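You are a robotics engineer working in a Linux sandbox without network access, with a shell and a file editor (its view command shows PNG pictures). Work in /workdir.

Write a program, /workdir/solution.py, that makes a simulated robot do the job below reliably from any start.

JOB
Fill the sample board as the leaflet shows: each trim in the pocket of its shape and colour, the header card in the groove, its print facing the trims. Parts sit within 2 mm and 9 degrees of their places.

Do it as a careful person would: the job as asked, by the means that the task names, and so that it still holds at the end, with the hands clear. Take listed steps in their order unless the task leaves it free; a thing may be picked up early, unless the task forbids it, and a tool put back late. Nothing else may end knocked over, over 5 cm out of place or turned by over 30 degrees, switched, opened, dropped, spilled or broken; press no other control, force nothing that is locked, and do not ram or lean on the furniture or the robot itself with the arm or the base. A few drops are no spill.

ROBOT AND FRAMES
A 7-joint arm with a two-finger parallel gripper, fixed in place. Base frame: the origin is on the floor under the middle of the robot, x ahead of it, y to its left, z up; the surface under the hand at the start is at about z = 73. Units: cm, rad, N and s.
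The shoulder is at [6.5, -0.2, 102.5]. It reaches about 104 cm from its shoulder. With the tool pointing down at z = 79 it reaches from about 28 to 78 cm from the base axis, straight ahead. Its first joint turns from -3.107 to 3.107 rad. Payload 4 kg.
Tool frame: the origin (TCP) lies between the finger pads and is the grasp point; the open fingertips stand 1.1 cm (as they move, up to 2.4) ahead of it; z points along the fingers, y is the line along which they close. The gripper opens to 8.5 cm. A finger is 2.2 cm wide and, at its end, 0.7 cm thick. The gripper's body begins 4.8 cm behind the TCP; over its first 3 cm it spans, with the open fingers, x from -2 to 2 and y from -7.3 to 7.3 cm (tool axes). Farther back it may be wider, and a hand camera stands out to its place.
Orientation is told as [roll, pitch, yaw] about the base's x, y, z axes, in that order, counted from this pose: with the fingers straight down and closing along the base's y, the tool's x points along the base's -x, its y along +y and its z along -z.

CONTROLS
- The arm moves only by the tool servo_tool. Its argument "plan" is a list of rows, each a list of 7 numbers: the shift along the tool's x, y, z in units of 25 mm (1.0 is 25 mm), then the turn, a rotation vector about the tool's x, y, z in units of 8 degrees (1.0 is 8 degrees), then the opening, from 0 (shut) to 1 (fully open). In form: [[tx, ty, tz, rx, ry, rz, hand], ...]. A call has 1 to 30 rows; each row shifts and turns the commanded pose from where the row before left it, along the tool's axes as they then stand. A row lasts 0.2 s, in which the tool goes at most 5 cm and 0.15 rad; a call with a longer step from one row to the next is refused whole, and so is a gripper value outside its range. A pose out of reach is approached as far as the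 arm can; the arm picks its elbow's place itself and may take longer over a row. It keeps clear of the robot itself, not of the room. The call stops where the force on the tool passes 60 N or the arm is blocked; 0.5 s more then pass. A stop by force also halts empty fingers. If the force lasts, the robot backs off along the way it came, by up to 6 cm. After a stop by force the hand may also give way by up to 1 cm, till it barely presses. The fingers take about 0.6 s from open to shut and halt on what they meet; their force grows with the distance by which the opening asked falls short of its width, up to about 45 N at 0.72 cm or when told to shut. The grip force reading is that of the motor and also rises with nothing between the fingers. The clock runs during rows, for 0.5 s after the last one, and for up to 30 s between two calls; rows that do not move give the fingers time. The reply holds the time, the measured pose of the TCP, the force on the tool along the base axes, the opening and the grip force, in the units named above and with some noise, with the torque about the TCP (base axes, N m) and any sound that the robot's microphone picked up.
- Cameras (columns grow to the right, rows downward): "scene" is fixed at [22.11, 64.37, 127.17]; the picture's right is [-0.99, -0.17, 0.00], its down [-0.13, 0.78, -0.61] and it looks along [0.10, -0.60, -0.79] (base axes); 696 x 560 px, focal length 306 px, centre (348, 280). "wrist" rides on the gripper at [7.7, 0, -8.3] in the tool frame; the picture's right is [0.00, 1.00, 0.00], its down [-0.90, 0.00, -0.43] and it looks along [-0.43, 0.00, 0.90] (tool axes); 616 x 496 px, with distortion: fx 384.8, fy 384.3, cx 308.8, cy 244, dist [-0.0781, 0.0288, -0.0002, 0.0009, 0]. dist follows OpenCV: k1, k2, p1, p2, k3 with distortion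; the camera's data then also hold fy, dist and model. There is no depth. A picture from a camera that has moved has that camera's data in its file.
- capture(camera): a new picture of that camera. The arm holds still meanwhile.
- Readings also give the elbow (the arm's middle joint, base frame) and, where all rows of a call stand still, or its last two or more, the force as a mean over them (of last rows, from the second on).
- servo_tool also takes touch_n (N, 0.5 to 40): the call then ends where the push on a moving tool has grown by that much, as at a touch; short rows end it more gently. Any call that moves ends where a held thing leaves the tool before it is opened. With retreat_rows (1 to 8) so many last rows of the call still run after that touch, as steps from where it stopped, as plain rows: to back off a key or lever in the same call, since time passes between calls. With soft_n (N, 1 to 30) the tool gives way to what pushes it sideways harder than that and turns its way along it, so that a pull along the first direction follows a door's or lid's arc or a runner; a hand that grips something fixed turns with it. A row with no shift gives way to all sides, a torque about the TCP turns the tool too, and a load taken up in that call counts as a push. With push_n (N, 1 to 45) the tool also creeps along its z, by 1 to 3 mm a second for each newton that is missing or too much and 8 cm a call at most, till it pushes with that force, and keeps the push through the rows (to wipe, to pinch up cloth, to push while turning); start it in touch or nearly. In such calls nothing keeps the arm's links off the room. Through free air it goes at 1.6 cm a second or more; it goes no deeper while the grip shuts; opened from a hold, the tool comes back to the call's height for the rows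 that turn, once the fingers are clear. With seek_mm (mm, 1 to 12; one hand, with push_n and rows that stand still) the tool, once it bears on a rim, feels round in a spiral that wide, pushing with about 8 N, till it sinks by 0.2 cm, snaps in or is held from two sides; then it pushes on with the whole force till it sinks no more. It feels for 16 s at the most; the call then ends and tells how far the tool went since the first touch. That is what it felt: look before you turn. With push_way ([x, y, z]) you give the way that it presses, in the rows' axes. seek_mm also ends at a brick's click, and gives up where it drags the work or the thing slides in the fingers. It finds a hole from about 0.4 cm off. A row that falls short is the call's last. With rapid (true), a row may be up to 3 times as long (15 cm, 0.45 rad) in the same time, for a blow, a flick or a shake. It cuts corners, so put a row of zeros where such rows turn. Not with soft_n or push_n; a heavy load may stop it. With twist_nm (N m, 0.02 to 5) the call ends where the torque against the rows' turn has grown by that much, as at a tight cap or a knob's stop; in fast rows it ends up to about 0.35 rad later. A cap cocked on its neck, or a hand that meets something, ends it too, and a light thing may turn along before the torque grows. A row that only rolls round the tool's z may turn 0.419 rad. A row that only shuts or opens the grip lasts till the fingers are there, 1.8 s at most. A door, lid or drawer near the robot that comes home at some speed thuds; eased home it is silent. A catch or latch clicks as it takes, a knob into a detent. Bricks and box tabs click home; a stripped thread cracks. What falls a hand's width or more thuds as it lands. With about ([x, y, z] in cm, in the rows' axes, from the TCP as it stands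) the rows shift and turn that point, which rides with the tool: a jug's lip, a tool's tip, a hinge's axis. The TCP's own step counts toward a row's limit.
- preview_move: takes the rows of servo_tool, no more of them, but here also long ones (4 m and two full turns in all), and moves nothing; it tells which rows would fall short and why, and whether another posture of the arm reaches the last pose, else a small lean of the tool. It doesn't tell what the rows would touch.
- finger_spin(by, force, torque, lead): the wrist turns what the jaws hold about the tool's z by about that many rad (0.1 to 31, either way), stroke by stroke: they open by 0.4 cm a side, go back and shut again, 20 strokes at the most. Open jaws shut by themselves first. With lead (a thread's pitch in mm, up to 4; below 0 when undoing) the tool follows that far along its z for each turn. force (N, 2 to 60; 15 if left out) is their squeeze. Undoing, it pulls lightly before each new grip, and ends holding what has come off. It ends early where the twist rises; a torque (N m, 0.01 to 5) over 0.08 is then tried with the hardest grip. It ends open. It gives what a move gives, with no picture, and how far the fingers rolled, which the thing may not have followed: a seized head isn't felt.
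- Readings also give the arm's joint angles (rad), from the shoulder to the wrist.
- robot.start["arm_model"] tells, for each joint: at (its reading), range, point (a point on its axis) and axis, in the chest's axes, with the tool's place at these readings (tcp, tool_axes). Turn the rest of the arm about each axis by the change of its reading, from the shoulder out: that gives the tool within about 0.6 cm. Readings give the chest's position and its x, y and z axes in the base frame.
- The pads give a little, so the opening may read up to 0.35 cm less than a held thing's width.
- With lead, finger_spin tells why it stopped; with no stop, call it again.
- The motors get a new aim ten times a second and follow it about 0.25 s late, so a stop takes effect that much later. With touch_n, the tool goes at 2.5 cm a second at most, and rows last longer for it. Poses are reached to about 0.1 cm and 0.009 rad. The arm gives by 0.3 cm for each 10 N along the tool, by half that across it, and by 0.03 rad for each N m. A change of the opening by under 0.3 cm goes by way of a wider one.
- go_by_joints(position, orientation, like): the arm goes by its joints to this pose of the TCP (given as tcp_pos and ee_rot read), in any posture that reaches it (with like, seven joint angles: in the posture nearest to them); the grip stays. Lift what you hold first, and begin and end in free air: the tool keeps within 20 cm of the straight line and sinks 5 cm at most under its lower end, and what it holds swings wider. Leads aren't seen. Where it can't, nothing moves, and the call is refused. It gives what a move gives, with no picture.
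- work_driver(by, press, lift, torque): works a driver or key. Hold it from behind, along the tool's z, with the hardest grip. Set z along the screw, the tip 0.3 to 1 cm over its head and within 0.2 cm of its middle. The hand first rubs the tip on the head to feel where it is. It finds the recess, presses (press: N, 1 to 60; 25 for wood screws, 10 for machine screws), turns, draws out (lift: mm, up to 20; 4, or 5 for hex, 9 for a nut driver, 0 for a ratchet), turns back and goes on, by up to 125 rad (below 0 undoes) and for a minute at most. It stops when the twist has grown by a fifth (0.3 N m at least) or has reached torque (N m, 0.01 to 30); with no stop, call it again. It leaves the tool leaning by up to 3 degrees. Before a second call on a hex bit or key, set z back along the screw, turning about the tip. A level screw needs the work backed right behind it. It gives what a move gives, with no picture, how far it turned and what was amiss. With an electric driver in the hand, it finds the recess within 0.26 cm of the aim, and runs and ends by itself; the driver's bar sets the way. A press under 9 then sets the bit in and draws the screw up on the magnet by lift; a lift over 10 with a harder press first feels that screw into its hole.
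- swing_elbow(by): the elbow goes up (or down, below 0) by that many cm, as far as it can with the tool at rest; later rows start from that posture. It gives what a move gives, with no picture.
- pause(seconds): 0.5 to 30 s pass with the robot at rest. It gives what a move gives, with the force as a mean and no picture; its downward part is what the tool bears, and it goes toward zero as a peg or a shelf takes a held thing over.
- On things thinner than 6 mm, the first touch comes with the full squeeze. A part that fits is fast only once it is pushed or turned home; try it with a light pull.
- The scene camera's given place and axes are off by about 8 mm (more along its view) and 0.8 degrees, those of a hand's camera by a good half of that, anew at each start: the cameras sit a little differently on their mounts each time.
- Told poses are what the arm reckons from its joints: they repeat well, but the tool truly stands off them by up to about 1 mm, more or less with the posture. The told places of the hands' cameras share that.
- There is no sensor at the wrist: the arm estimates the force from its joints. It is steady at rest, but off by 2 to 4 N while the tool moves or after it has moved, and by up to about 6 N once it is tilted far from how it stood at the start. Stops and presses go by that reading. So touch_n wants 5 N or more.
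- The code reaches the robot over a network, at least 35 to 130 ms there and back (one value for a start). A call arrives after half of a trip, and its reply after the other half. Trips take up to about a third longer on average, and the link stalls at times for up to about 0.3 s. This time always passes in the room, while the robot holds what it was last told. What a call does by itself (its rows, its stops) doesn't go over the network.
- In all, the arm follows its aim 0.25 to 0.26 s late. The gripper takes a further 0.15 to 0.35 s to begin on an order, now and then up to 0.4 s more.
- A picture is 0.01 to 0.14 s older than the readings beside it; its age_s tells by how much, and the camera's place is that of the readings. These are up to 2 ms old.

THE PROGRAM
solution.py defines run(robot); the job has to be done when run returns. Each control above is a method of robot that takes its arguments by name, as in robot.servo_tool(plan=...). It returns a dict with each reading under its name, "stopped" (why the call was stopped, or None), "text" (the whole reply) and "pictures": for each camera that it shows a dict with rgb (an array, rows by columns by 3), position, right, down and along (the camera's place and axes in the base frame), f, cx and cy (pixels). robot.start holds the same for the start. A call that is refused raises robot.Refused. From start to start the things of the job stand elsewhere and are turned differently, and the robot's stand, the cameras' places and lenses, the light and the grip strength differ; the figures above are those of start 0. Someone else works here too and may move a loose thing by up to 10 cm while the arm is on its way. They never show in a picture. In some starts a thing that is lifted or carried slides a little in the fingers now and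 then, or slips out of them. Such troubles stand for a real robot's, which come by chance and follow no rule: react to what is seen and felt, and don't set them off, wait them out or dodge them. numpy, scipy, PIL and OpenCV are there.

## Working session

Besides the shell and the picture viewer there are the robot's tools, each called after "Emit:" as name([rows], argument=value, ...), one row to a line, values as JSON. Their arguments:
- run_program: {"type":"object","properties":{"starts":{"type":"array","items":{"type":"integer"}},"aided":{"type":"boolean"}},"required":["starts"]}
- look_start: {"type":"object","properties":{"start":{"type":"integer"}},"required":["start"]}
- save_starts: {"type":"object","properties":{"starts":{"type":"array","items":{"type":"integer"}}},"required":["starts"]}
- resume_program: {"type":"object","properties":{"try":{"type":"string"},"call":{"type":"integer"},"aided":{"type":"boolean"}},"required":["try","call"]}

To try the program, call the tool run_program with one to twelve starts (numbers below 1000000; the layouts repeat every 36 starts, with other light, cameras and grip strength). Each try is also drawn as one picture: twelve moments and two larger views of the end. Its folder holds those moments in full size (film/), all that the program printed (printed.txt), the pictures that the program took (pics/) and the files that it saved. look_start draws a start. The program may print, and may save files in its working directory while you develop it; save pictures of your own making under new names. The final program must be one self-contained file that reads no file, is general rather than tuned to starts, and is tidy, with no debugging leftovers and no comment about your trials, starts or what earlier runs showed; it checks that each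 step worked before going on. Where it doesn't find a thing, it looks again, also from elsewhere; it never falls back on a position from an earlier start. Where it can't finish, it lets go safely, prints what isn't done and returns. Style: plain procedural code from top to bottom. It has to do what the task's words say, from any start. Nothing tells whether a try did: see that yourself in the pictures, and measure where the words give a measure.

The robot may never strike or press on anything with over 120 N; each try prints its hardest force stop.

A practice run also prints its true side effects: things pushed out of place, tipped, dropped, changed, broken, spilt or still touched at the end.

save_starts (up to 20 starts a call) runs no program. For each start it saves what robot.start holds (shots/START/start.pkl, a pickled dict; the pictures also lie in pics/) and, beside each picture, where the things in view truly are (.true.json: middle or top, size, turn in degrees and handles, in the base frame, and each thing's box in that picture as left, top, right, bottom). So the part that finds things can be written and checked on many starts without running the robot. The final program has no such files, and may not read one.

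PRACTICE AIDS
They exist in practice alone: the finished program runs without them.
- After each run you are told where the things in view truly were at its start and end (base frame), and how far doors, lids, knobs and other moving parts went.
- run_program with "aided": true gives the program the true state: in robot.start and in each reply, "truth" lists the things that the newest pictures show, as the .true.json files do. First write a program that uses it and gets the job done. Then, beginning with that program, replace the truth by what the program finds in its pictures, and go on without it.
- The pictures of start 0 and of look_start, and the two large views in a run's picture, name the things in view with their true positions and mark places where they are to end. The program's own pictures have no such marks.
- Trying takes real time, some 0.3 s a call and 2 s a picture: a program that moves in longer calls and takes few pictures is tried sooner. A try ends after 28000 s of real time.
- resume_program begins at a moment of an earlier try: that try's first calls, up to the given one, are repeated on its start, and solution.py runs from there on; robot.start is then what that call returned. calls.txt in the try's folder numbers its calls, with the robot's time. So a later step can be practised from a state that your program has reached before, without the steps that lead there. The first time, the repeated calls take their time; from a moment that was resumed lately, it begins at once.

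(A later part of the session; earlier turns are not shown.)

```bash
cd /workdir; cat parts/30_trims.py parts/40_room.py
```

```text
# ---------------------------------------------------------------- seeing the trims

def lathe(*profile):
    angles = np.arange(28) * np.pi / 14
    return np.array([[r * np.cos(a), r * np.sin(a), z] for r, z in profile for a in angles])


def block(length, width, low, high, bevel=0.0):
    corners = [[sx * (length / 2 - cut[0]), sy * (width / 2 - cut[1]), z]
               for cut in (1 - np.eye(3)) * bevel for sx in (-1, 1) for sy in (-1, 1)
               for z in (low + cut[2], high - cut[2])]
    return np.unique(corners, axis=0)


# Each shape as convex pieces.
SHAPES = {
    "drum lock": [lathe((0.84, 0), (0.9, 0.06), (0.9, 1.92), (0.82, 2.0)),
                  lathe((0.62, 1.9), (0.62, 2.72), (0.54, 2.8))],
    "twin lock": [block(2.6, 1.3, 0, 1.93, 0.15), block(1.96, 0.81, 1.7, 2.6, 0.1)],
    "bell end": [lathe((0.75, 0), (0.75, 1.0), (0.68, 1.5), (0.54, 1.8), (0.42, 2.0))],
    "buckle": [block(4.4, 2.7, 0, 1.2)],
    "card": [block(14.0, 0.3, 0, 5.5)]}
CARD_PRINT = block(14.0, 0.0, 1.0, 5.5) - [0, 0.15, 0]
BELL_HOLE = lathe((0.25, 2.0))

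# Each colour's hue and its tolerance in degrees, and its least saturation.
HUES = {"red": (0, 12, 0.36), "yellow": (48, 11, 0.42), "green": (130, 25, 0.2),
        "blue": (228, 12, 0.36), "header": (215, 12, 0.3)}

# The ways a trim can rest: the turn from upright, and the yaw after which its outline repeats.
ROUND_RESTS = (((0, 0, 0), 1), ((90, 0, 0), 360), ((180, 0, 0), 1))
RESTS = {"drum lock": ROUND_RESTS, "bell end": ROUND_RESTS,
         "twin lock": (((0, 0, 0), 180), ((90, 0, 0), 360), ((0, 90, 0), 360), ((180, 0, 0), 180)),
         "buckle": (((0, 0, 0), 180), ((90, 0, 0), 180), ((0, 90, 0), 180))}
ATTITUDES = {kind: np.array([turn(UP * yaw * DEG) @ turn(np.array(tilt) * DEG)
                             for tilt, period in RESTS[kind] for yaw in range(0, period, 4)])
             for kind in KINDS}
ANY_WAY = (0.5, 0.5, 0.5, 0.3, 0.3, 0.3)


def sliding(kind, pose):
    """The slack for fitting a trim that keeps its height and tilt."""
    return 0.5, 0.5, 0, 0, 0, 0 if kind in ROUND and abs(pose[2, 2]) > 0.99 else 0.1


def middle_of(kind, pose):
    return carry(pose, UP * SIZES[kind][2] / 2)


def has_colour(rgb, colour, strength=1.0):
    hsv = cv2.cvtColor(np.ascontiguousarray(rgb, np.float32), cv2.COLOR_RGB2HSV)
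    hue, tolerance, saturation = HUES[colour]
    needed = strength * np.maximum(saturation * np.minimum(hsv[..., 2], 125), 13)
    return (hsv[..., 1] * hsv[..., 2] > needed) & (abs(wrap(hsv[..., 0] - hue, 360)) < tolerance / strength)


def colour_edges(view, pixels, normals, colour, reach):
    """Where a colour ends along each normal, and whether it clearly does."""
    steps, colours = profiles(view, pixels, normals, reach)
    own = has_colour(colours, colour)
    tint = cv2.cvtColor(np.float32([[[HUES[colour][0], 0.8, 1]]]), cv2.COLOR_HSV2RGB)[0]
    ground = unit((colours * (~own * (steps > -1))[..., None]).sum(1) + 10)
    contrast = tint - ground * (ground * tint).sum(1, keepdims=True)
    offsets, peak = steepest_rise(steps, -(colours * contrast[:, None]).sum(2),
                                  np.roll(own, 3, 1) & ~np.roll(own, -5, 1))
    index = np.arange(len(pixels))
    return pixels + normals * offsets[:, None], own[index, peak - 3] & ~own[index, peak + 5]


def colour_patches(view, colour, ignored):
    """Outlines of the patches of a colour that are wholly in sight."""
    mask = has_colour(cv2.GaussianBlur(view.rgb, (0, 0), 0.7), colour) & (ignored == 0)
    mask = cv2.morphologyEx(mask.astype(np.uint8), cv2.MORPH_CLOSE, np.ones((3, 3)))
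    mask = cv2.morphologyEx(mask, cv2.MORPH_OPEN, np.ones((3, 3)))
    patches = []
    for outline in cv2.findContours(mask, cv2.RETR_EXTERNAL, cv2.CHAIN_APPROX_NONE)[0]:
        pixels = outline[:, 0].astype(float)
        if cv2.contourArea(outline) > 60 and in_sight(view, pixels).all():
            normals = unit(np.roll(pixels, 3, 0) - np.roll(pixels, -3, 0))[:, ::-1] * [1, -1]
            pixels, good = colour_edges(view, pixels, normals, colour, 3)
            if good.mean() > 0.45:
                patches.append(pixels[good])
    return patches


def match_patch(view, outline, floor_z):
    """For each kind: how far each resting attitude's outline misses a patch, and where it lies."""
    extent = (outline @ COMPASS.T).max(0)
    spot = at_height(view, [COMPASS.T @ extent / 12], floor_z + 1.0)[0]
    pixel = project(view, spot)
    slope = (project(view, spot + 0.1 * np.eye(3)[:2]) - pixel) * 10
    ray = spot - view.pose[:3, 3]
    matches = {}
    for kind in KINDS:
        corners = (np.vstack(SHAPES[kind]) - UP * SIZES[kind][2] / 2) @ ATTITUDES[kind].swapaxes(1, 2)
        middles = spot + np.outer(-corners[..., 2].min(1) - 1.0, ray / ray[2])
        misses = extent - (project(view, corners + middles[:, None]) @ COMPASS.T).max(1)
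        shifts = misses @ COMPASS / 12
        misses -= shifts @ COMPASS.T
        misses -= np.clip(misses.mean(1, keepdims=True), -0.6, 0.6)
        middles[:, :2] += shifts @ np.linalg.inv(slope)
        scale = 0.35 + 0.01 * max(SIZES[kind][0], 2.0) * np.linalg.norm(slope, 2)
        matches[kind] = np.sqrt((misses ** 2).mean(1)) / scale, middles
    return matches


def silhouette(view, pose, pieces, spacing):
    """Points of a shape on its outline in a view, their pixels and the outward normals."""
    flats = [project(view, carry(pose, piece)).astype(np.float32) for piece in pieces]
    hulls = [cv2.convexHull(flat, returnPoints=False)[:, 0] for flat in flats]
    found = []
    for index, (piece, flat, hull) in enumerate(zip(pieces, flats, hulls)):
        sides = np.roll(flat[hull], -1, 0) - flat[hull]
        ends = np.r_[0, np.cumsum(np.linalg.norm(sides, axis=1))]
        stations = np.arange(spacing / 2, ends[-1], spacing)
        side = np.searchsorted(ends, stations) - 1
        share = ((stations - ends[side]) / np.diff(ends)[side])[:, None]
        points = piece[hull[side]] * (1 - share) + piece[np.roll(hull, -1)[side]] * share
        rows = np.c_[points, project(view, carry(pose, points)), unit(sides[side, ::-1] * [1, -1])]
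        for other in set(range(len(pieces))) - {index}:
            polygon = flats[other][hulls[other]]
            rows = rows[[cv2.pointPolygonTest(polygon, tuple(row[3:5]), True) <= 0 for row in rows]]
        found.append(rows)
    return np.split(np.vstack(found), [3, 5], axis=1)


def grazing(view, pixels, normals):
    """Which outline points lie at the foot of a wall seen so steeply that it mirrors the ground."""
    outward = np.c_[normals, ((view.centre - pixels) / view.focal * normals).sum(1)]
    rise = unit(outward) @ view.pose[2, :3]
    return (-0.45 < rise) & (rise < -0.05)


def outline_edges(view, pose, pieces, colour, reach):
    """The sharp edges along a shape's outline (shape points, pixels, normals), and for each point
    of it that is in sight whether the colour only fades out there, as it does on gloss."""
    points, pixels, normals = silhouette(view, pose, pieces, 2.0)
    shown = in_sight(view, pixels) & in_sight(view, pixels + 4 * normals)
    shown &= ~grazing(view, pixels, normals)
    if not shown.any():
        return (points[shown], pixels[shown], normals[shown]), shown[shown]
    found, good = colour_edges(view, pixels, normals, colour, reach)
    chroma = np.ptp(profiles(view, found, normals, 3)[1], axis=2)
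    good &= chroma[:, 8] - chroma[:, 14] > 0.5 * (chroma[:, :4] - chroma[:, -4:]).mean(1)
    good &= shown & in_sight(view, found)
    own = has_colour(profiles(view, pixels - 4 * normals, normals, 5)[1], colour)
    fading = own[:, :20].any(1) & ~own[:, -1] & ~good
    return (points[good], found[good], normals[good]), fading[shown]


def hole_edges(view, pose, colour, reach):
    """The same for the dark hole in a bell end's top, which stays sharp in any light."""
    points, pixels, normals = silhouette(view, pose, [BELL_HOLE], 0.8)
    shown = in_sight(view, pixels) & (unit(view.pose[:3, 3] - pose[:3, 3]) @ pose[:3, 2] > 0.55)
    if not shown.any():
        return (points[shown], pixels[shown], normals[shown]), shown[shown]
    steps, colours = profiles(view, pixels, normals, reach)
    shade, chroma = colours.max(2), np.ptp(colours, axis=2)
    rim = np.roll(chroma * has_colour(colours, colour, 0.3), -4, 1) > 1.5 * np.roll(chroma, 5, 1)
    offsets, peak = steepest_rise(steps, shade, rim)
    index = np.arange(len(points))
    good = shown & rim[index, peak] & (shade[index, peak - 4] < 0.7 * shade[index, peak + 4])
    found = pixels + normals * offsets[:, None]
    return (points[good], found[good], normals[good]), ~shown[shown]


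def aim_at_hole(views, pose):
    """A drum lock's pose, spun so that its y runs through the dark cord hole in its side.

    Where no hole shows, that is the least spin that puts it out of sight.
    """
    spins = np.arange(-90, 90) * DEG
    across, up = np.vstack([0.18 * COMPASS, 0.4 * COMPASS]).T
    score = -0.02 * abs(spins)
    for view, side in product(views, (-1, 1)):
        angles = spins + side * np.pi / 2
        around = angles[:, None] + across / 0.9
        wall = np.stack(np.broadcast_arrays(0.9 * np.cos(around), 0.9 * np.sin(around), 1.2 + up), -1)
        pixels = project(view, carry(pose, wall))
        hole, ring = np.split(sample(view.rgb, pixels).max(2) + 1, 2, axis=1)
        eye = carry(inverse(pose), view.pose[:3, 3]) - 1.2 * UP
        size = view.focal[0] * (np.hypot(*eye[:2]) - 0.9) / (eye @ eye)
        weight = np.clip(size / 4 - 0.7, 0, 1) * np.clip(5 * np.cos(angles - heading(eye)) - 2, 0, 1)
        score += weight * in_sight(view, pixels).all(1) * (0.82 - hole.mean(1) / np.median(ring, axis=1))
    return pose @ level_pose((0, 0, 0), spins[score.argmax()])


def fit_trim(views, part, pose, slack, lowest=0.0, axes=np.eye(3), reaches=(6, 3, 2)):
    """A part's pose refined on its edges above a level of its own, and the share that then agrees.

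    slack tells how far it may be off: along the axes, then about them. Gloss washes the colour
    out toward the outline, so an edge may be found somewhat inside it.
    """
    pieces = [np.maximum(piece, (-np.inf, -np.inf, lowest))
              for piece in ([CARD_PRINT] if part.kind == "card" else SHAPES[part.kind])]
    start, change = pose, np.zeros(7)

    def moved(x):
        x = x[:6] * slack
        return pose_of(start[:3, 3] + axes @ x[:3], turn(axes @ x[3:]) @ start[:3, :3])

    def insets(x):
        return np.concatenate([edge_misses(view, moved(x), edges) for view, edges, _ in found])

    def misses(x):
        return insets(x) - 0.5 - np.tanh(0.3 * x[6])

    for reach in reaches:
        found = [(view, *outline_edges(view, pose, pieces, part.colour, reach + 0.5)) for view in views]
        if part.kind == "bell end":
            found += [(view, *hole_edges(view, pose, part.colour, reach + 0.5)) for view in views]
        if len(insets(change)) < 8:
            return start, 0.0
        for spread in (reach, reach / 2, reach / 2.5):
            now = misses(change)
            slopes = np.array([misses(change + 0.01 * way) - now for way in np.eye(7)]) * 100
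            weighted = slopes / (1 + (now / spread) ** 2)
            change = change - np.linalg.solve(weighted @ slopes.T + np.eye(7), weighted @ now + change)
            change[6] = np.clip(change[6], -5, 5)
        pose = moved(change)
    fading = np.concatenate([fading for *_, fading in found])
    return pose, ((abs(insets(change) - 0.7) < 1.6).sum() + 0.5 * fading.sum()) / max(len(fading), 16)


# ---------------------------------------------------------------- seeing what stands about

# Each thing's shape, the side of the board where it is looked for, and the mix of red, green
# and blue in which it stands out from the table.
LEAFLET_LEAN = turn([-30 * DEG, 0, 0])
FIXTURES = {
    "left tray": (block(12.6, 25.0, 0, 1.1, 0.3), (-21, 2), (-0.3, -0.3, -0.3)),
    "right tray": (block(12.6, 25.0, 0, 1.1, 0.3), (21, 2), (-0.3, -0.3, -0.3)),
    "label box": (block(12.4, 11.0, 0, 7.0, 0.5), (-38, 5), (-0.8, -0.3, 0.3)),
    "shirts": (block(19.0, 23.0, 0, 4.2, 1.0), (45, 2), (-0.8, 0.4, 0.4)),
    "leaflet": (block(42.0, 0.1, 0, 30.0) @ LEAFLET_LEAN.T, (0, 22), (0.5, 0.5, 0.5)),
    "holder": (block(15.2, 4.4, 0, 0.8), (0, 15), (1.0, 0.0, -1.0))}
PRINT_MIX = (-0.7, 0.0, 0.7)


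def fit_fixture(views, pose, shape, mix):
    """The pose near a given one at which a shape's outline stands out most, and by how much."""
    shades = [cv2.GaussianBlur(np.log(view.rgb + 10) @ np.float32(mix), (0, 0), 1) for view in views]
    for step, count in ((1.0, 7), (0.4, 3), (0.15, 3), (0.06, 2)):
        ticks = np.arange(-count, count + 1) * step
        trials = np.array([pose @ level_pose((x, y, 0), spin * 3 * DEG)
                           for x in ticks for y in ticks for spin in ticks])
        total, seen = np.zeros(len(trials)), 1
        for view, shade in zip(views, shades):
            points, pixels, normals = silhouette(view, pose, [shape], 20 * np.sqrt(step))
            shown = in_sight(view, pixels)
            if shown.sum() < 5:
                continue
            pixels = project(view, points[shown] @ trials[:, :3, :3].swapaxes(1, 2)
                             + trials[:, None, :3, 3])
            inner, outer = (pixels + side * normals[shown] * (1 + 9 * step) for side in (-1, 1))
            contrast = np.tanh((sample(shade, inner) - sample(shade, outer)) / 0.4)
            total += (contrast * in_sight(view, inner) * in_sight(view, outer)).sum(1)
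            seen += shown.sum()
        pose = trials[total.argmax()]
    return pose, total.max() / seen


def floor_under(job, point):
    if (abs(carry(inverse(job.board), point)[:2]) < (11.5, 9.5)).all():
        return job.board[2, 3]
    on_tray = any((abs(carry(inverse(pose), point)[:2]) < (6.3, 12.5)).all()
                  for name, pose in job.fixtures.items() if "tray" in name)
    return job.table_z + TRAY_FLOOR * on_tray


def corners_of(part):
    return carry(part.pose, np.vstack(SHAPES[part.kind]))


def known_shapes(job, colour, without=None):
    """What is known to show about that colour: its stripe, the trims and the card."""
    alike = [name for name in HUES if abs(HUES[name][0] - HUES[colour][0]) < 20]
    stripes = [carry(job.board, block(*STRIPE[1:], 0, 0) + (x, STRIPE[0], 0))
               for x, name in zip(COLUMN_X, job.columns) if name in alike]
    return stripes + [corners_of(part) for part in job.parts
                      if part.colour in alike and part.pose is not None and part is not without]


def in_the_way(solids, points, eye):
    """Which obstacles stand on the eye's side of the points and hide any of them."""
    local = solids.frames[:, :3, :3] @ np.vstack([points, eye]).T + solids.frames[:, :3, 3:]
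    points, eye, halves = local[..., :-1], local[..., -1:], solids.halves[..., None]
    middle, ways = points.mean(2, keepdims=True), eye - points + 1e-9
    ahead = ((np.clip(middle, -halves, halves) - middle) * (eye - middle)).sum((1, 2)) > 0
    near, far = ((side * np.sign(ways) * halves - points) / ways for side in (-1, 1))
    hit = np.maximum(near.max(1), 0.7 / np.linalg.norm(ways, axis=1)) < np.minimum(far.min(1), 1)
    return ahead & hit.any(1)


def views_on(job, views, part, pose):
    """The views with a mask on what hides a part at a pose, and on other things of its colour."""
    solids, corners = obstacles(job, without=part), carry(pose, np.vstack(SHAPES[part.kind]))
    masked = []
    for view in views:
        ahead = in_the_way(solids, corners, view.pose[:3, 3])
        boxes = [carry(inverse(frame), block(2, 2, -1, 1) * half)
                 for frame, half in zip(solids.frames[ahead], solids.halves[ahead])]
        masked.append(hiding(view, boxes + known_shapes(job, part.colour, without=part)))
    return masked


def fit_part(job, views, part, pose, slack, **options):
    views = views_on(job, views, part, pose)
    pose, share = fit_trim(views, part, pose, slack, **options)
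    if part.kind == "drum lock" and pose[2, 2] > 0.99:
        pose = aim_at_hole(views, pose)
    return pose, share


def sightings(job, views, colour):
    """The unexplained patches of a colour, grouped by the spot where they lie."""
    groups = []
    for view in views:
        for outline in colour_patches(view, colour, mask_of(view, known_shapes(job, colour))):
            spot = at_height(view, [outline.mean(0)], job.table_z + 1.4)[0]
            floor_z = floor_under(job, spot)
            spot = at_height(view, [outline.mean(0)], floor_z + 1.0)[0]
            x, y, _ = carry(inverse(job.fixtures["leaflet"]), spot)
            if abs(x) < 21 and y > 0:
                continue
            group = next((group for group in groups if np.linalg.norm(group.spot - spot) < 1.3), None)
            if group is None:
                group = SimpleNamespace(spot=spot, views=[], matches=[])
                groups.append(group)
            group.views.append(view)
            group.matches.append(match_patch(view, outline, floor_z))
    return groups


def best_rest(group, kind):
    """How badly a kind of trim explains a group of patches, its pose, and the views that agree."""
    misses, middles = (np.array(column) for column in zip(*(match[kind] for match in group.matches)))
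    costs = np.minimum(misses - 2, 0.02 * (misses - 2)).sum(0) + 0.25 * (1 - ATTITUDES[kind][:, 2, 2])
    best = costs.argmin()
    agree = misses[:, best] <= max(2.0, misses[:, best].min())
    rest = ATTITUDES[kind][best]
    pose = pose_of(middles[agree, best].mean(0) - rest[:, 2] * SIZES[kind][2] / 2, rest)
    return costs[best], pose, [view for view, good in zip(group.views, agree) if good]


def spot_trims(job, views):
    """Note where the views show trims that were missing or have been moved. True if there are any."""
    news = False
    for colour in COLOURS:
        parts = [part for part in job.parts if part.colour == colour]
        rests = [[best_rest(group, part.kind) for part in parts] for group in sightings(job, views, colour)]
        costs = np.array([[rest[0] for rest in row] for row in rests]).reshape(-1, len(parts))
        for row, column in zip(*linear_sum_assignment(costs)):
            part, (cost, pose, agreeing) = parts[column], rests[row][column]
            if cost > 0.03:
                continue
            pose, share = fit_part(job, agreeing, part, pose, sliding(part.kind, pose))
            dbg("spot", colour, part.kind, len(agreeing), cost, share, pose[:3, 3], pose[2, 2], part.pose is None)  #DBG
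            found = part.pose is None and share > (0.5 if cost < 0 else 0.8)
            if found or share > 0.9 and cost < -1 and not part.seated:
                part.pose, part.seated, news = pose, False, True
    return news


def place_of(job, part):
    if part.kind == "card":
        return job.board @ pose_of((0, GROOVE_Y, -POCKET_DEPTH))
    x = COLUMN_X[job.columns.index(part.colour)]
    return job.board @ pose_of((x, POCKETS[part.kind][0], -POCKET_DEPTH))


def check_seat(job, views, part):
    """Note and tell whether the views show a part in its place; on the rim it would seem shifted."""
    place = place_of(job, part)
    verdicts = []
    for view in views:
        pose, share = fit_part(job, [view], part, place, sliding(part.kind, place), lowest=POCKET_DEPTH - 0.07)
        distance, angle = apart(place, pose)
        dbg("seat?", part.colour, part.kind, share, (inverse(place) @ pose)[:2, 3], angle / DEG)  #DBG
        verdicts.append(share > 0.55 and distance < 0.17 and angle < 7 * DEG)
    part.seated = np.mean(verdicts) > 0.5
    if part.seated:
        part.pose = place
    return part.seated


def follow_board(job, view, guess=None):
    """Bring the board's pose up to date from a view, leaving out what the parts hide. True if it shows."""
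    guess = job.board if guess is None else guess
    view = hiding(view, [np.maximum(corners_of(part), (-np.inf, -np.inf, job.board[2, 3] + 0.2))
                         for part in job.parts if part.pose is not None])
    board = fit_rims(view, guess)
    if board is None:
        board = fit_rims(view, guess, reaches=(25, 12, 6, 3, 2))
    dbg("board", None if board is None else (board[:3, 3] - job.board[:3, 3], wrap(heading(board[:, 0]) - heading(job.board[:, 0])) / DEG))  #DBG
    if board is not None:
        job.board = board
        for part in job.parts:
            if part.seated:
                part.pose = place_of(job, part)
    return board is not None
```

```bash
cd /workdir; cat parts/50_arm.py parts/60_plan.py
```

```text
# ---------------------------------------------------------------- the arm and the hand

def hand_pose(position, yaw, pitch=0.0):
    """Fingers down, turned by yaw; a pitch above 0 leans the hand away from its camera's side."""
    return pose_of(position, turn(UP * yaw) @ turn([0, pitch, 0]) @ TOOL_DOWN)


def tool_pose(reply):
    rotation = Rotation.from_euler("xyz", reply["ee_rot"]).as_matrix()
    return pose_of(reply["tcp_pos"], rotation @ TOOL_DOWN)


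def tip_reach(opening):
    """How far the fingertips stand ahead of the TCP: they swing on links 5.75 cm long."""
    return np.sqrt(5.75 ** 2 - (opening / 2 - 0.57) ** 2) - 3.3


def measure_arm(start):
    model = start["arm_model"]
    points = np.array(model["point"] + [model["tcp"]], float) + start["chest position"]
    lengths = np.linalg.norm(np.diff(points[[1, 3, 5, 7]], axis=0), axis=1)
    return SimpleNamespace(shoulder=np.r_[points[0, :2], points[1, 2]],
                           upper=lengths[0], fore=lengths[1], hand=lengths[2])


def wrist_of(arm, pose):
    return pose[:3, 3] - arm.hand * pose[:3, 2] - arm.shoulder


def upper_arm_slope(arm, wrist):
    span = np.linalg.norm(wrist)
    cosine = (span ** 2 + arm.upper ** 2 - arm.fore ** 2) / (2 * span * arm.upper)
    return np.arcsin(wrist[2] / span) + np.arccos(min(cosine, 1))


def last_joint(arm, pose):
    """The last joint's angle at a pose with the elbow up and ahead of the shoulder, or None where
    that is out of reach."""
    wrist = wrist_of(arm, pose)
    span = np.linalg.norm(wrist)
    if not 25.2 < span < arm.upper + arm.fore - 1.4 or upper_arm_slope(arm, wrist) > 84 * DEG:
        return None
    side = unit(np.array([-wrist[1], wrist[0], 0]))
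    droop = np.arccos((span ** 2 + arm.fore ** 2 - arm.upper ** 2) / (2 * span * arm.fore))
    fore = turn(side * droop) @ wrist / span @ pose[:3, :3]
    hinge = unit(np.array([fore[1], -fore[0], 0]))
    angle = np.arctan2(hinge[0], -hinge[1])
    bend = np.arccos(np.clip(fore[2], -1, 1))
    if 12 * DEG < bend < 113 * DEG and pose[:3, :3] @ hinge @ side > 0.2 and abs(angle) < 167 * DEG:
        return angle
    return None


def lean_and_yaw(pose):
    axis = np.array([pose[1, 2], -pose[0, 2], 0])
    lean = unit(axis) * np.arctan2(np.linalg.norm(axis), -pose[2, 2])
    return lean, heading((turn(-lean) @ pose[:3, :3] @ TOOL_DOWN)[:, 0])


def yaw_change(job, start, end):
    """The turn about the vertical between two poses that keeps the last joint in its range."""
    joint = last_joint(job.arm, end)
    change = lean_and_yaw(end)[1] - lean_and_yaw(start)[1]
    if joint is None:
        return wrap(change)
    expected = joint - job.reply["joint angles"][6] + wrap(
        heading(wrist_of(job.arm, end)) - heading(wrist_of(job.arm, start)))
    return expected + wrap(change - expected)


def line(start, end, step=4.5, spin=None):
    """Poses from start to end, one for each row; spin is the turn about the vertical."""
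    (lean, yaw), (end_lean, end_yaw) = lean_and_yaw(start), lean_and_yaw(end)
    spin = wrap(end_yaw - yaw) if spin is None else spin
    shift = end[:3, 3] - start[:3, 3]
    angle = np.hypot(spin, np.linalg.norm(end_lean - lean))
    count = 1 + int(max(np.linalg.norm(shift) / step, angle / 0.12))
    return [pose_of(start[:3, 3] + shift * t,
                    turn(lean + (end_lean - lean) * t) @ turn(UP * (yaw + spin * t)) @ TOOL_DOWN)
            for t in np.arange(1, count + 1) / count]


def send(job, poses, pressing=False, **options):
    """Move through the poses, with a row or more for each. True if nothing stopped the arm.

    Rows count from the commanded pose, which isn't told; job.aim follows it from the readings.
    """
    poses = [pose for start, end in zip([job.aim] + poses, poses) for pose in line(start, end, 4.8)]
    for first in range(0, len(poses), 30):
        rows = []
        for pose in poses[first:first + 30]:
            step = inverse(job.aim) @ pose
            rows.append(np.r_[step[:3, 3] / 2.5, turn_vector(step[:3, :3]) / (8 * DEG),
                              min(job.opening / FULL_OPENING, 1.0)].tolist())
            job.aim = pose
        job.reply = job.robot.servo_tool(plan=rows, **options)
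        job.tool = tool_pose(job.reply)
        distance, angle = apart(job.aim, job.tool)
        if job.reply["stopped"] or distance > 1.5 or angle > 0.06:
            dbg("STOP", str(job.reply["stopped"])[:60], distance, angle, job.reply["contact_force"], job.reply["opening"], job.reply["joint angles"])  #DBG
            touched = "touch_n" in options and angle < 0.02
            job.aim = pose_of(job.tool[:3, 3], job.aim[:3, :3]) if touched else job.tool
            return False
    if not pressing:
        error = inverse(job.aim) @ job.tool
        job.aim = job.aim @ pose_of(error[:3, 3] * (0.4 if distance < 0.15 else 0.9),
                                    turn(0.15 * turn_vector(error[:3, :3])))
    return True


def glide(job, pose, step=4.5):
    return send(job, line(job.aim, pose, step) + [pose])


def raise_elbow(job):
    """Swing the elbow back up where it has drifted aside, so that the arm's postures stay alike."""
    top = job.arm.shoulder[2] + job.arm.upper * np.sin(upper_arm_slope(job.arm, wrist_of(job.arm, job.tool)))
    sag = top - job.reply["elbow"][2]
    if sag > 1.5:
        before = job.tool  #DBG
        job.reply = job.robot.swing_elbow(by=float(sag))
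        dbg("elbow", sag, top - job.reply["elbow"][2], apart(before, tool_pose(job.reply)), job.reply["stopped"], job.reply["joint angles"])  #DBG
        send(job, [job.aim])


def set_opening(job, opening):
    job.opening = opening
    send(job, [job.aim] * 3)


def feel_down(job, depth, step):
    """Lower the tool until it meets something. True if it did."""
    return not send(job, line(job.aim, shifted(job.aim, -depth * UP), step), touch_n=8)


def touch_down(job, depth, step=0.1):
    """Lower the tool until it bears on something. True if it does.

    The force is only an estimate, so a touch counts once it repeats at the same height.
    """
    bottom, height = job.aim[2, 3] - depth, np.inf
    while feel_down(job, max(job.aim[2, 3] - bottom, 0.7), step):
        if height - job.tool[2, 3] < 0.08 or job.tool[2, 3] < bottom:
            return True
        height = job.tool[2, 3]
    return False


def finger_sections(opening):
    """A finger with its links, from the tip back, as rows of z, half x, inner y and outer y."""
    tip, half = tip_reach(opening), opening / 2
    return np.array([(tip, 1.1, half, half + 0.7), (tip - 1.2, 1.1, half, half + 1.3),
                     (tip - 3.7, 1.1, half, half + 1.5), (tip - 4.7, 1.5, half + 0.1, half + 3.2),
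                     (-4.8, 2.0, 0.4 * half + 0.4, 5.3 + 0.45 * half),
                     (-7.8, 2.0, 0.5, 6.3 + 0.25 * half)])


def look(job):
    """A picture from the hand's camera, with the tool's pose and the fingers masked."""
    view = make_view(job.robot.capture(camera="wrist")["pictures"]["wrist"], job.tool @ job.mount)
    view.tool = job.tool
    sections = finger_sections(job.reply["opening"])
    return hiding(view, [
        carry(job.tool, [(sign * x, side * y, z) for z, x, *ys in pair for y in ys for sign in (-1, 1)])
        for side in (-1, 1) for pair in zip(sections, sections[1:])])


# ---------------------------------------------------------------- keeping clear and planning

# The things round the board as boxes: middle, size, and how far to stay off.
TRAY_BOXES = [((0, 0, 0), (12.6, 25.0, 2 * TRAY_FLOOR), 0.1)] + [
    box for side in (-1, 1) for box in (((6.0 * side, 0, 0), (0.9, 25.3, 2.2), 0.1),
                                        ((0, 12.2 * side, 0), (12.9, 0.9, 2.2), 0.1))]
BOXES = {"left tray": TRAY_BOXES, "right tray": TRAY_BOXES,
         "label box": [((0, 0, 0), (12.2, 11.0, 14.8), 0.5), ((0, -5.5, 0), (10.0, 2.2, 14.8), 0.5),
                       ((0, -4.4, 0), (6.2, 9.0, 15.2), 0.6)],
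         "shirts": [((0, 0, 0), (19.0, 23.0, 8.4), 0.5)],
         "leaflet": [((0, 8.0, 10.0), (42.0, 16.0, 40.0), 0.6)],
         "holder": [((0, 0, 0), (15.4, 4.4, 1.6), 0.3), ((0, 0, 0), (15.4, 2.0, 3.6), 0.3)]}
BOARD_BOXES = [((0, 0, -0.9), (23.0, 19.0, 1.8), 0.1), ((0, GROOVE_Y, 0), (15.2, 1.8, 1.2), 0.1),
               ((0, 0, -10 - FACE_HEIGHT), (400, 400, 20), 0.1)]
UNSEEN_BOXES = [((side * 75, 50, 0), (60, 60, 50), 0.5) for side in (-1, 1)]

# How high above a trim's underside the fingertips may take it, the best first.
RISES = {"drum lock": (0.7, 1.3), "twin lock": (0.7, 1.3), "bell end": (0.65, 0.9),
         "buckle": (0.62, 0.85)}
RISES_LYING = (0.25, 0.55)
PITCHES = np.r_[-40:-10:10, -15:61:5] * DEG
PICK_PLAY = 1.3
RELEASE_PLAY = 0.7
TIGHT_PLAY = 0.6


def obstacles(job, without=None):
    """Everything that the hand has to keep off, as boxes whose upright edges may be rounded."""
    rows = [(job.board, *box, 0.0) for box in BOARD_BOXES + UNSEEN_BOXES]
    for name, pose in job.fixtures.items():
        lean = pose_of(rotation=LEAFLET_LEAN) if name == "leaflet" else np.eye(4)
        rows += [(pose @ lean, *box, 0.0) for box in BOXES[name]]
    for part in job.parts:
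        if part is not without and part.pose is not None:
            size = SIZES[part.kind]
            margin = 0.5 if part.kind == "card" else 0.08 if part.seated else 0.25
            rows.append((part.pose, UP * size[2] / 2, size, margin, size[0] / 2 * (part.kind in ROUND)))
    poses, middles, sizes, margins, radii = zip(*rows)
    return SimpleNamespace(
        frames=np.array([inverse(pose @ pose_of(middle)) for pose, middle in zip(poses, middles)]),
        halves=np.array(sizes) / 2, margins=np.array(margins), radii=np.array(radii))


@lru_cache(maxsize=64)
def hand_points(opening):
    """Points on the fingers, cameras and wrist in the tool frame, each with the room it needs."""
    sections = finger_sections(opening)[::-1]
    fingers = []
    for z in sections[-1, 0] - np.r_[0:2:0.5, 2:10:1.0]:
        width, *sides = (np.interp(z, sections[:, 0], column) for column in sections.T[1:])
        fingers += product(np.linspace(-width, width, 5), np.outer((-1, 1), sides).ravel(), [z])
    wrist = [(*way * 4.9, z) for way in COMPASS[::2] for z in np.arange(-8.3, -36, -2.3)]
    ticks = np.linspace(-2.2, 2.2, 4)
    camera = carry(CAMERA_MOUNT, list(product(ticks, ticks, (0, -1.5, -3))))
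    module = list(product((5.0, 8.0), 2.1 * ticks, (-15.0, -17.0, -19.5)))
    points = np.vstack([fingers, wrist, camera, module])
    return np.c_[points, np.clip(-0.12 * (points[:, 2] + 1), 0, 0.5)]


def part_points(kind, pose):
    """Points on the box round a part, in the form that hand_points has."""
    length, width, height = SIZES[kind]
    points = carry(pose, list(product(np.linspace(-length / 2, length / 2, int(length) + 2),
                                      (-width / 2, 0, width / 2), (0, height))))
    return np.c_[points, np.zeros(len(points))]


def gaps(solids, pose, points):
    """The room left between each obstacle and the points at a pose."""
    frames = solids.frames @ pose
    beyond = abs(frames[:, :3, :3] @ points[:, :3].T + frames[:, :3, 3:]) - solids.halves[..., None]
    (x, y, z), radii = beyond.swapaxes(0, 1), solids.radii[:, None]

    def join(a, b):
        return np.sqrt(np.maximum(a, 0) ** 2 + np.maximum(b, 0) ** 2) + np.minimum(np.maximum(a, b), 0)

    return (join(join(x + radii, y + radii) - radii, z) - points[:, 3]).min(1) - solids.margins


def awkwardness(job, solids, pose, points, lift=6.0):
    """A cost for the hand at a pose: small with room to spare, and over 10 where it is too tight."""
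    joint = last_joint(job.arm, pose)
    if joint is None or last_joint(job.arm, shifted(pose, lift * UP)) is None:
        return np.inf
    room = gaps(solids, pose, points)
    if (room < -0.7 * solids.margins).any():
        return np.inf
    crowding = 2 * (np.maximum(1 - room / 0.8, 0) ** 2).sum()
    return 0.04 * joint ** 2 + crowding + (10 - 30 * room.min()) * (room.min() < 0)


def out_of_sight(job, solids, kind, pose, tool):
    """Whether something hides a trim's middle from the camera of a hand at that pose."""
    return in_the_way(solids, middle_of(kind, pose)[None], (tool @ job.mount)[:3, 3]).any()


def closing_ways(kind, pose):
    """The yaws of the hand at which the fingers close squarely on a trim, with its width there."""
    if kind not in ROUND:
        return [(heading(pose[:, axis]) + side * np.pi / 2, SIZES[kind][axis])
                for axis in (0, 1) for side in (-1, 1) if abs(pose[2, axis]) < 0.6]
    if abs(pose[2, 2]) > 0.99:
        return [(heading(way), SIZES[kind][0]) for way in COMPASS]
    return [(heading(side * pose[:, 2]), SIZES[kind][0]) for side in (-1, 1)]


def grips_on(kind, pose, purpose):
    """Ways to take a trim squarely by its middle, each with the tilt after which it rests again.

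    A drum lock is best taken with its cord hole toward the camera.
    """
    corners = carry(pose, np.vstack(SHAPES[kind]))
    body = carry(pose, UP * min(0.4 * SIZES[kind][2], 1.0))
    rises = RISES[kind] if abs(pose[2, 2]) > 0.7 else RISES_LYING
    for (yaw, width), pitch, rise in product(closing_ways(kind, pose), PITCHES, rises):
        ahead, axis, _ = turn(UP * yaw).T
        lean = np.arctan2(pose[:3, 2] @ ahead, pose[2, 2])
        quarters = round(lean / (np.pi / 2))
        tilt = (quarters - (purpose == "upright") * np.sign(quarters)) * np.pi / 2 - lean
        if not -46 * DEG < pitch + tilt < 61 * DEG:
            continue
        tool = hand_pose(body, yaw, pitch)
        tip = body + tool[:3, 0] * 1.1 * np.clip(pitch / (45 * DEG), -1, 1)
        tip[2] = corners[:, 2].min() + rise + 1.1 * abs(np.sin(pitch))
        if abs(tilt) > 45 * DEG:
            next_up = turn(-tilt * axis) @ UP
            needed = (corners @ next_up).min() + 0.3 + 1.1 * abs(np.sin(pitch + tilt))
            tip += ahead * (needed - tip @ next_up) / (ahead @ next_up)
        tool[:3, 3] = tip - tool[:3, 2] * tip_reach(width)
        cost = 2 * abs(pitch) + 2 * max(-pitch, 0) + (pitch + tilt) ** 2 + 1.5 * rises.index(rise)
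        if kind == "drum lock" and purpose == "pocket":
            eye = carry(inverse(pose) @ tool, CAMERA_MOUNT[:3, 3]) + 2 * UP
            cost += 6 * max(0.45 - abs(unit(eye)[1]), 0)
        yield SimpleNamespace(cost=cost, pick=tool, width=width, opening=width + PICK_PLAY, body=body,
                              ahead=ahead, hold=inverse(pose) @ tool, tilt=turn(tilt * axis))


def cramped_grips(kind, pose, grip):
    """A grip's variants for a trim in a corner: barely open, off its middle, or askew as far as the
    closing pads still catch it."""
    corners = carry(pose, np.vstack(SHAPES[kind])) - grip.body
    length = np.ptp(corners @ grip.ahead)
    reach, skews = length / 2 - 0.2, np.arange(-45, 46, 15) * DEG
    if kind in ROUND and abs(pose[2, 2]) > 0.7:
        reach, skews = 0.6, [0]
    for side, skew, play in product((0, -1, 1), skews, (PICK_PLAY, TIGHT_PLAY)):
        if abs(skew) > min(np.arctan(0.9 * length / grip.width), (46 - 15 * (length > 3) - 15 * abs(side)) * DEG):
            continue
        shift = side * reach * grip.ahead - 0.3 * abs(side) * UP
        pick = level_pose(grip.body + shift, skew) @ shifted(grip.pick, -grip.body)
        opening = play + min((grip.width + 2.2 * abs(np.sin(skew))) / np.cos(skew),
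                             2 * abs((corners - shift) @ pick[:3, 1]).max())
        risk = 30 * skew ** 2 + abs(side) * (4 + 20 * abs(skew)) + 4 * (PICK_PLAY - play)
        yield SimpleNamespace(cost=grip.cost + risk, pick=pick, width=grip.width, opening=round(opening, 1),
                              hold=inverse(pose) @ shifted(grip.pick, shift), tilt=grip.tilt)


def free_spots(job, solids, near):
    """Spots on the trays and in front of the board where a trim can be put down, nearest first."""
    spots = [carry(pose, (0, y, TRAY_FLOOR)) for name, pose in job.fixtures.items() if "tray" in name
             for y in np.arange(-8, 8.1, 2)]
    spots.sort(key=lambda spot: np.linalg.norm(spot - near))
    spots += [carry(job.board, (x, -14, -FACE_HEIGHT)) for x in np.arange(-9, 9.1, 3)]
    probe = np.array([(*way * radius, 0.5, 0) for way in COMPASS for radius in (0.5, 2.0, 3.5)])
    return [spot for spot in spots if gaps(solids, pose_of(spot), probe).min() > 0]


def pocket_goals(job, part, pose, grip):
    """The trim's poses in its pocket, each with a cost for the turn that leads there."""
    if part.kind == "bell end":
        yaws = heading(COMPASS.T) - heading(grip.hold[:, 1])
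    else:
        yaws = 0, np.pi
    for yaw in yaws:
        goal = place_of(job, part) @ level_pose((0, 0, 0), yaw)
        yield 0.05 * apart(pose, goal)[1], goal


def spot_goals(part, pose, tilt, spots):
    """The trim's poses when it is put down on the free spots."""
    for (rank, spot), way in product(enumerate(spots), COMPASS[::2]):
        goal = pose_of(rotation=turn(UP * heading(way)) @ tilt @ pose[:3, :3])
        lowest = carry(goal, np.vstack(SHAPES[part.kind]))[:, 2].min()
        yield 0.1 * rank, shifted(goal, spot - np.r_[middle_of(part.kind, goal)[:2], lowest])


def moves_for(job, part, pose, purpose):
    """Moves that bring a trim to its "pocket", put it down more "upright" or just "elsewhere"."""
    solids = obstacles(job, without=part)
    spots = [] if purpose == "pocket" else free_spots(job, solids, pose[:3, 3])
    grips = list(grips_on(part.kind, pose, purpose))
    if purpose == "elsewhere":
        grips = [variant for grip in grips for variant in cramped_grips(part.kind, pose, grip)]
    for grip in grips:
        grip.cost += awkwardness(job, solids, grip.pick, hand_points(grip.opening))
        grip.cost += 4 * (grip.cost < np.inf and out_of_sight(job, solids, part.kind, pose, grip.pick))
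    moves, useful = [], 0
    for grip in sorted((grip for grip in grips if grip.cost < np.inf), key=lambda grip: grip.cost):
        goals = (pocket_goals(job, part, pose, grip) if purpose == "pocket"
                 else spot_goals(part, pose, grip.tilt, spots))
        points = hand_points(grip.width + RELEASE_PLAY)
        found = [SimpleNamespace(pick=grip.pick, put=goal @ grip.hold, goal=goal, final=purpose == "pocket",
                                 width=grip.width, opening=grip.opening,
                                 cost=grip.cost + cost + awkwardness(job, solids, goal @ grip.hold, points))
                 for cost, goal in goals]
        moves += [move for move in found if move.cost < np.inf]
        useful += any(move.cost - grip.cost < 10 for move in found)
        if useful >= (20 if purpose == "pocket" else 3):
            break
    return sorted(moves, key=lambda move: move.cost)


def plan_move(job, part):
    """The next move for a trim: straight on toward its pocket if it can, else by way of a free spot.

    After a grip has missed, these two take turns.
    """
    def onward(pose):
        return moves_for(job, part, pose, "pocket" if pose[2, 2] > 0.99 else "upright")[:1]

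    moves = onward(part.pose)
    if not moves or moves[0].cost > 12 or part.misses % 2:
        for detour in moves_for(job, part, part.pose, "elsewhere")[:60:3]:
            if any(move.cost < 12 for move in onward(detour.goal)):
                detour.cost += -4 if part.misses % 2 else 4
                moves.append(detour)
                break
    return min(moves, key=lambda move: move.cost, default=None)


def plan_drag(job, part):
    """Where the shut fingertips can bear on a trim, and the shift that brings it into the open."""
    solids, points = obstacles(job, without=part), hand_points(0.0)
    corners = corners_of(part)
    body = np.c_[corners + 0.3 * UP, np.zeros(len(corners))]
    top = np.r_[middle_of(part.kind, part.pose)[:2], corners[:, 2].max()]

    def crowding(shift):
        spaces = np.array([gaps(solids, pose_of(shift * t), body) for t in np.linspace(0.2, 1, 5)])
        stretch = max(np.linalg.norm(top + shift - job.arm.shoulder) - 78, 0)
        return np.exp(-spaces[-1] / 1.5).sum() - 10 * min(spaces.min(), 0) + 0.03 * stretch

    presses = []
    for way, pitch in product(COMPASS, PITCHES):
        tool = hand_pose(top, heading(way), pitch) @ pose_of((1.1 * np.sign(pitch), 0, -tip_reach(0)))
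        presses.append((awkwardness(job, solids, tool, points) + 6 * abs(pitch), tool))
    presses.sort(key=lambda press: press[0])
    shifts = [np.r_[way * length, 0] for way in COMPASS for length in (1.5, 2.5, 4.0)]
    for shift, (cost, tool) in product(sorted(shifts, key=crowding)[:24], presses[:12]):
        if cost + awkwardness(job, solids, shifted(tool, shift), points) < np.inf:
            return SimpleNamespace(tool=tool, shift=shift)
    return None


def route(job, goal, points, solids):
    """Up above any trim, across on the lowest line that is clear of everything, and down."""
    start = job.aim
    spin = yaw_change(job, start, goal)
    for z in job.table_z + np.arange(3.6, 35):
        first, last = (shifted(pose, UP * max(z - carry(pose, points[:, :3])[:, 2].min(), 0))
                       for pose in (start, goal))
        if all(gaps(solids, pose, points).min() > 0.8 for pose in [first] + line(first, last, 1.0, spin)):
            break
    return line(start, first, 3.0) + [first] + line(first, last, spin=spin) + [last] + line(last, goal, 2.5)


def travel(job, goal, held=None):
    """Go to a pose, if need be by way of the middle of the board. True if the hand got there."""
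    points = hand_points(max(job.opening, job.reply["opening"]))
    if held is not None:
        points = np.vstack([points, part_points(held.kind, held.in_hand)])
    solids = obstacles(job, without=held)
    if send(job, route(job, goal, points, solids) + [goal]):
        if held is None:
            raise_elbow(job)
        return True
    if held is not None and not holding(job, held):
        return False
    middle = job.board[:3, 3]
    hub = hand_pose(middle + 16 * UP, heading(job.arm.shoulder - middle))
    return (send(job, route(job, hub, points, solids))
            and send(job, route(job, goal, points, solids) + [goal]))


def view_of(job, target, distance, yaw=None, pitch=25 * DEG):
    """Look at a target from the free viewpoint nearest to the wanted one."""
    yaw = heading(job.arm.shoulder - target) if yaw is None else yaw
    job.opening = FULL_OPENING
    solids, points = obstacles(job), hand_points(FULL_OPENING)
    changes = sorted(product(range(-180, 180, 15), range(-30, 31, 5), (0, 4, 8, 14)),
                     key=lambda change: abs(change[0]) + 6 * abs(change[1]) + 12 * change[2])
    for spin, lean, farther in changes:
        pose = hand_pose((0, 0, 0), yaw + spin * DEG, pitch + lean * DEG)
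        pose = shifted(pose, target - carry(pose @ CAMERA_MOUNT, UP * (distance + farther)))
        if last_joint(job.arm, pose) is not None and gaps(solids, pose, points).min() > 3:
            travel(job, pose)
            break
    return look(job)
```

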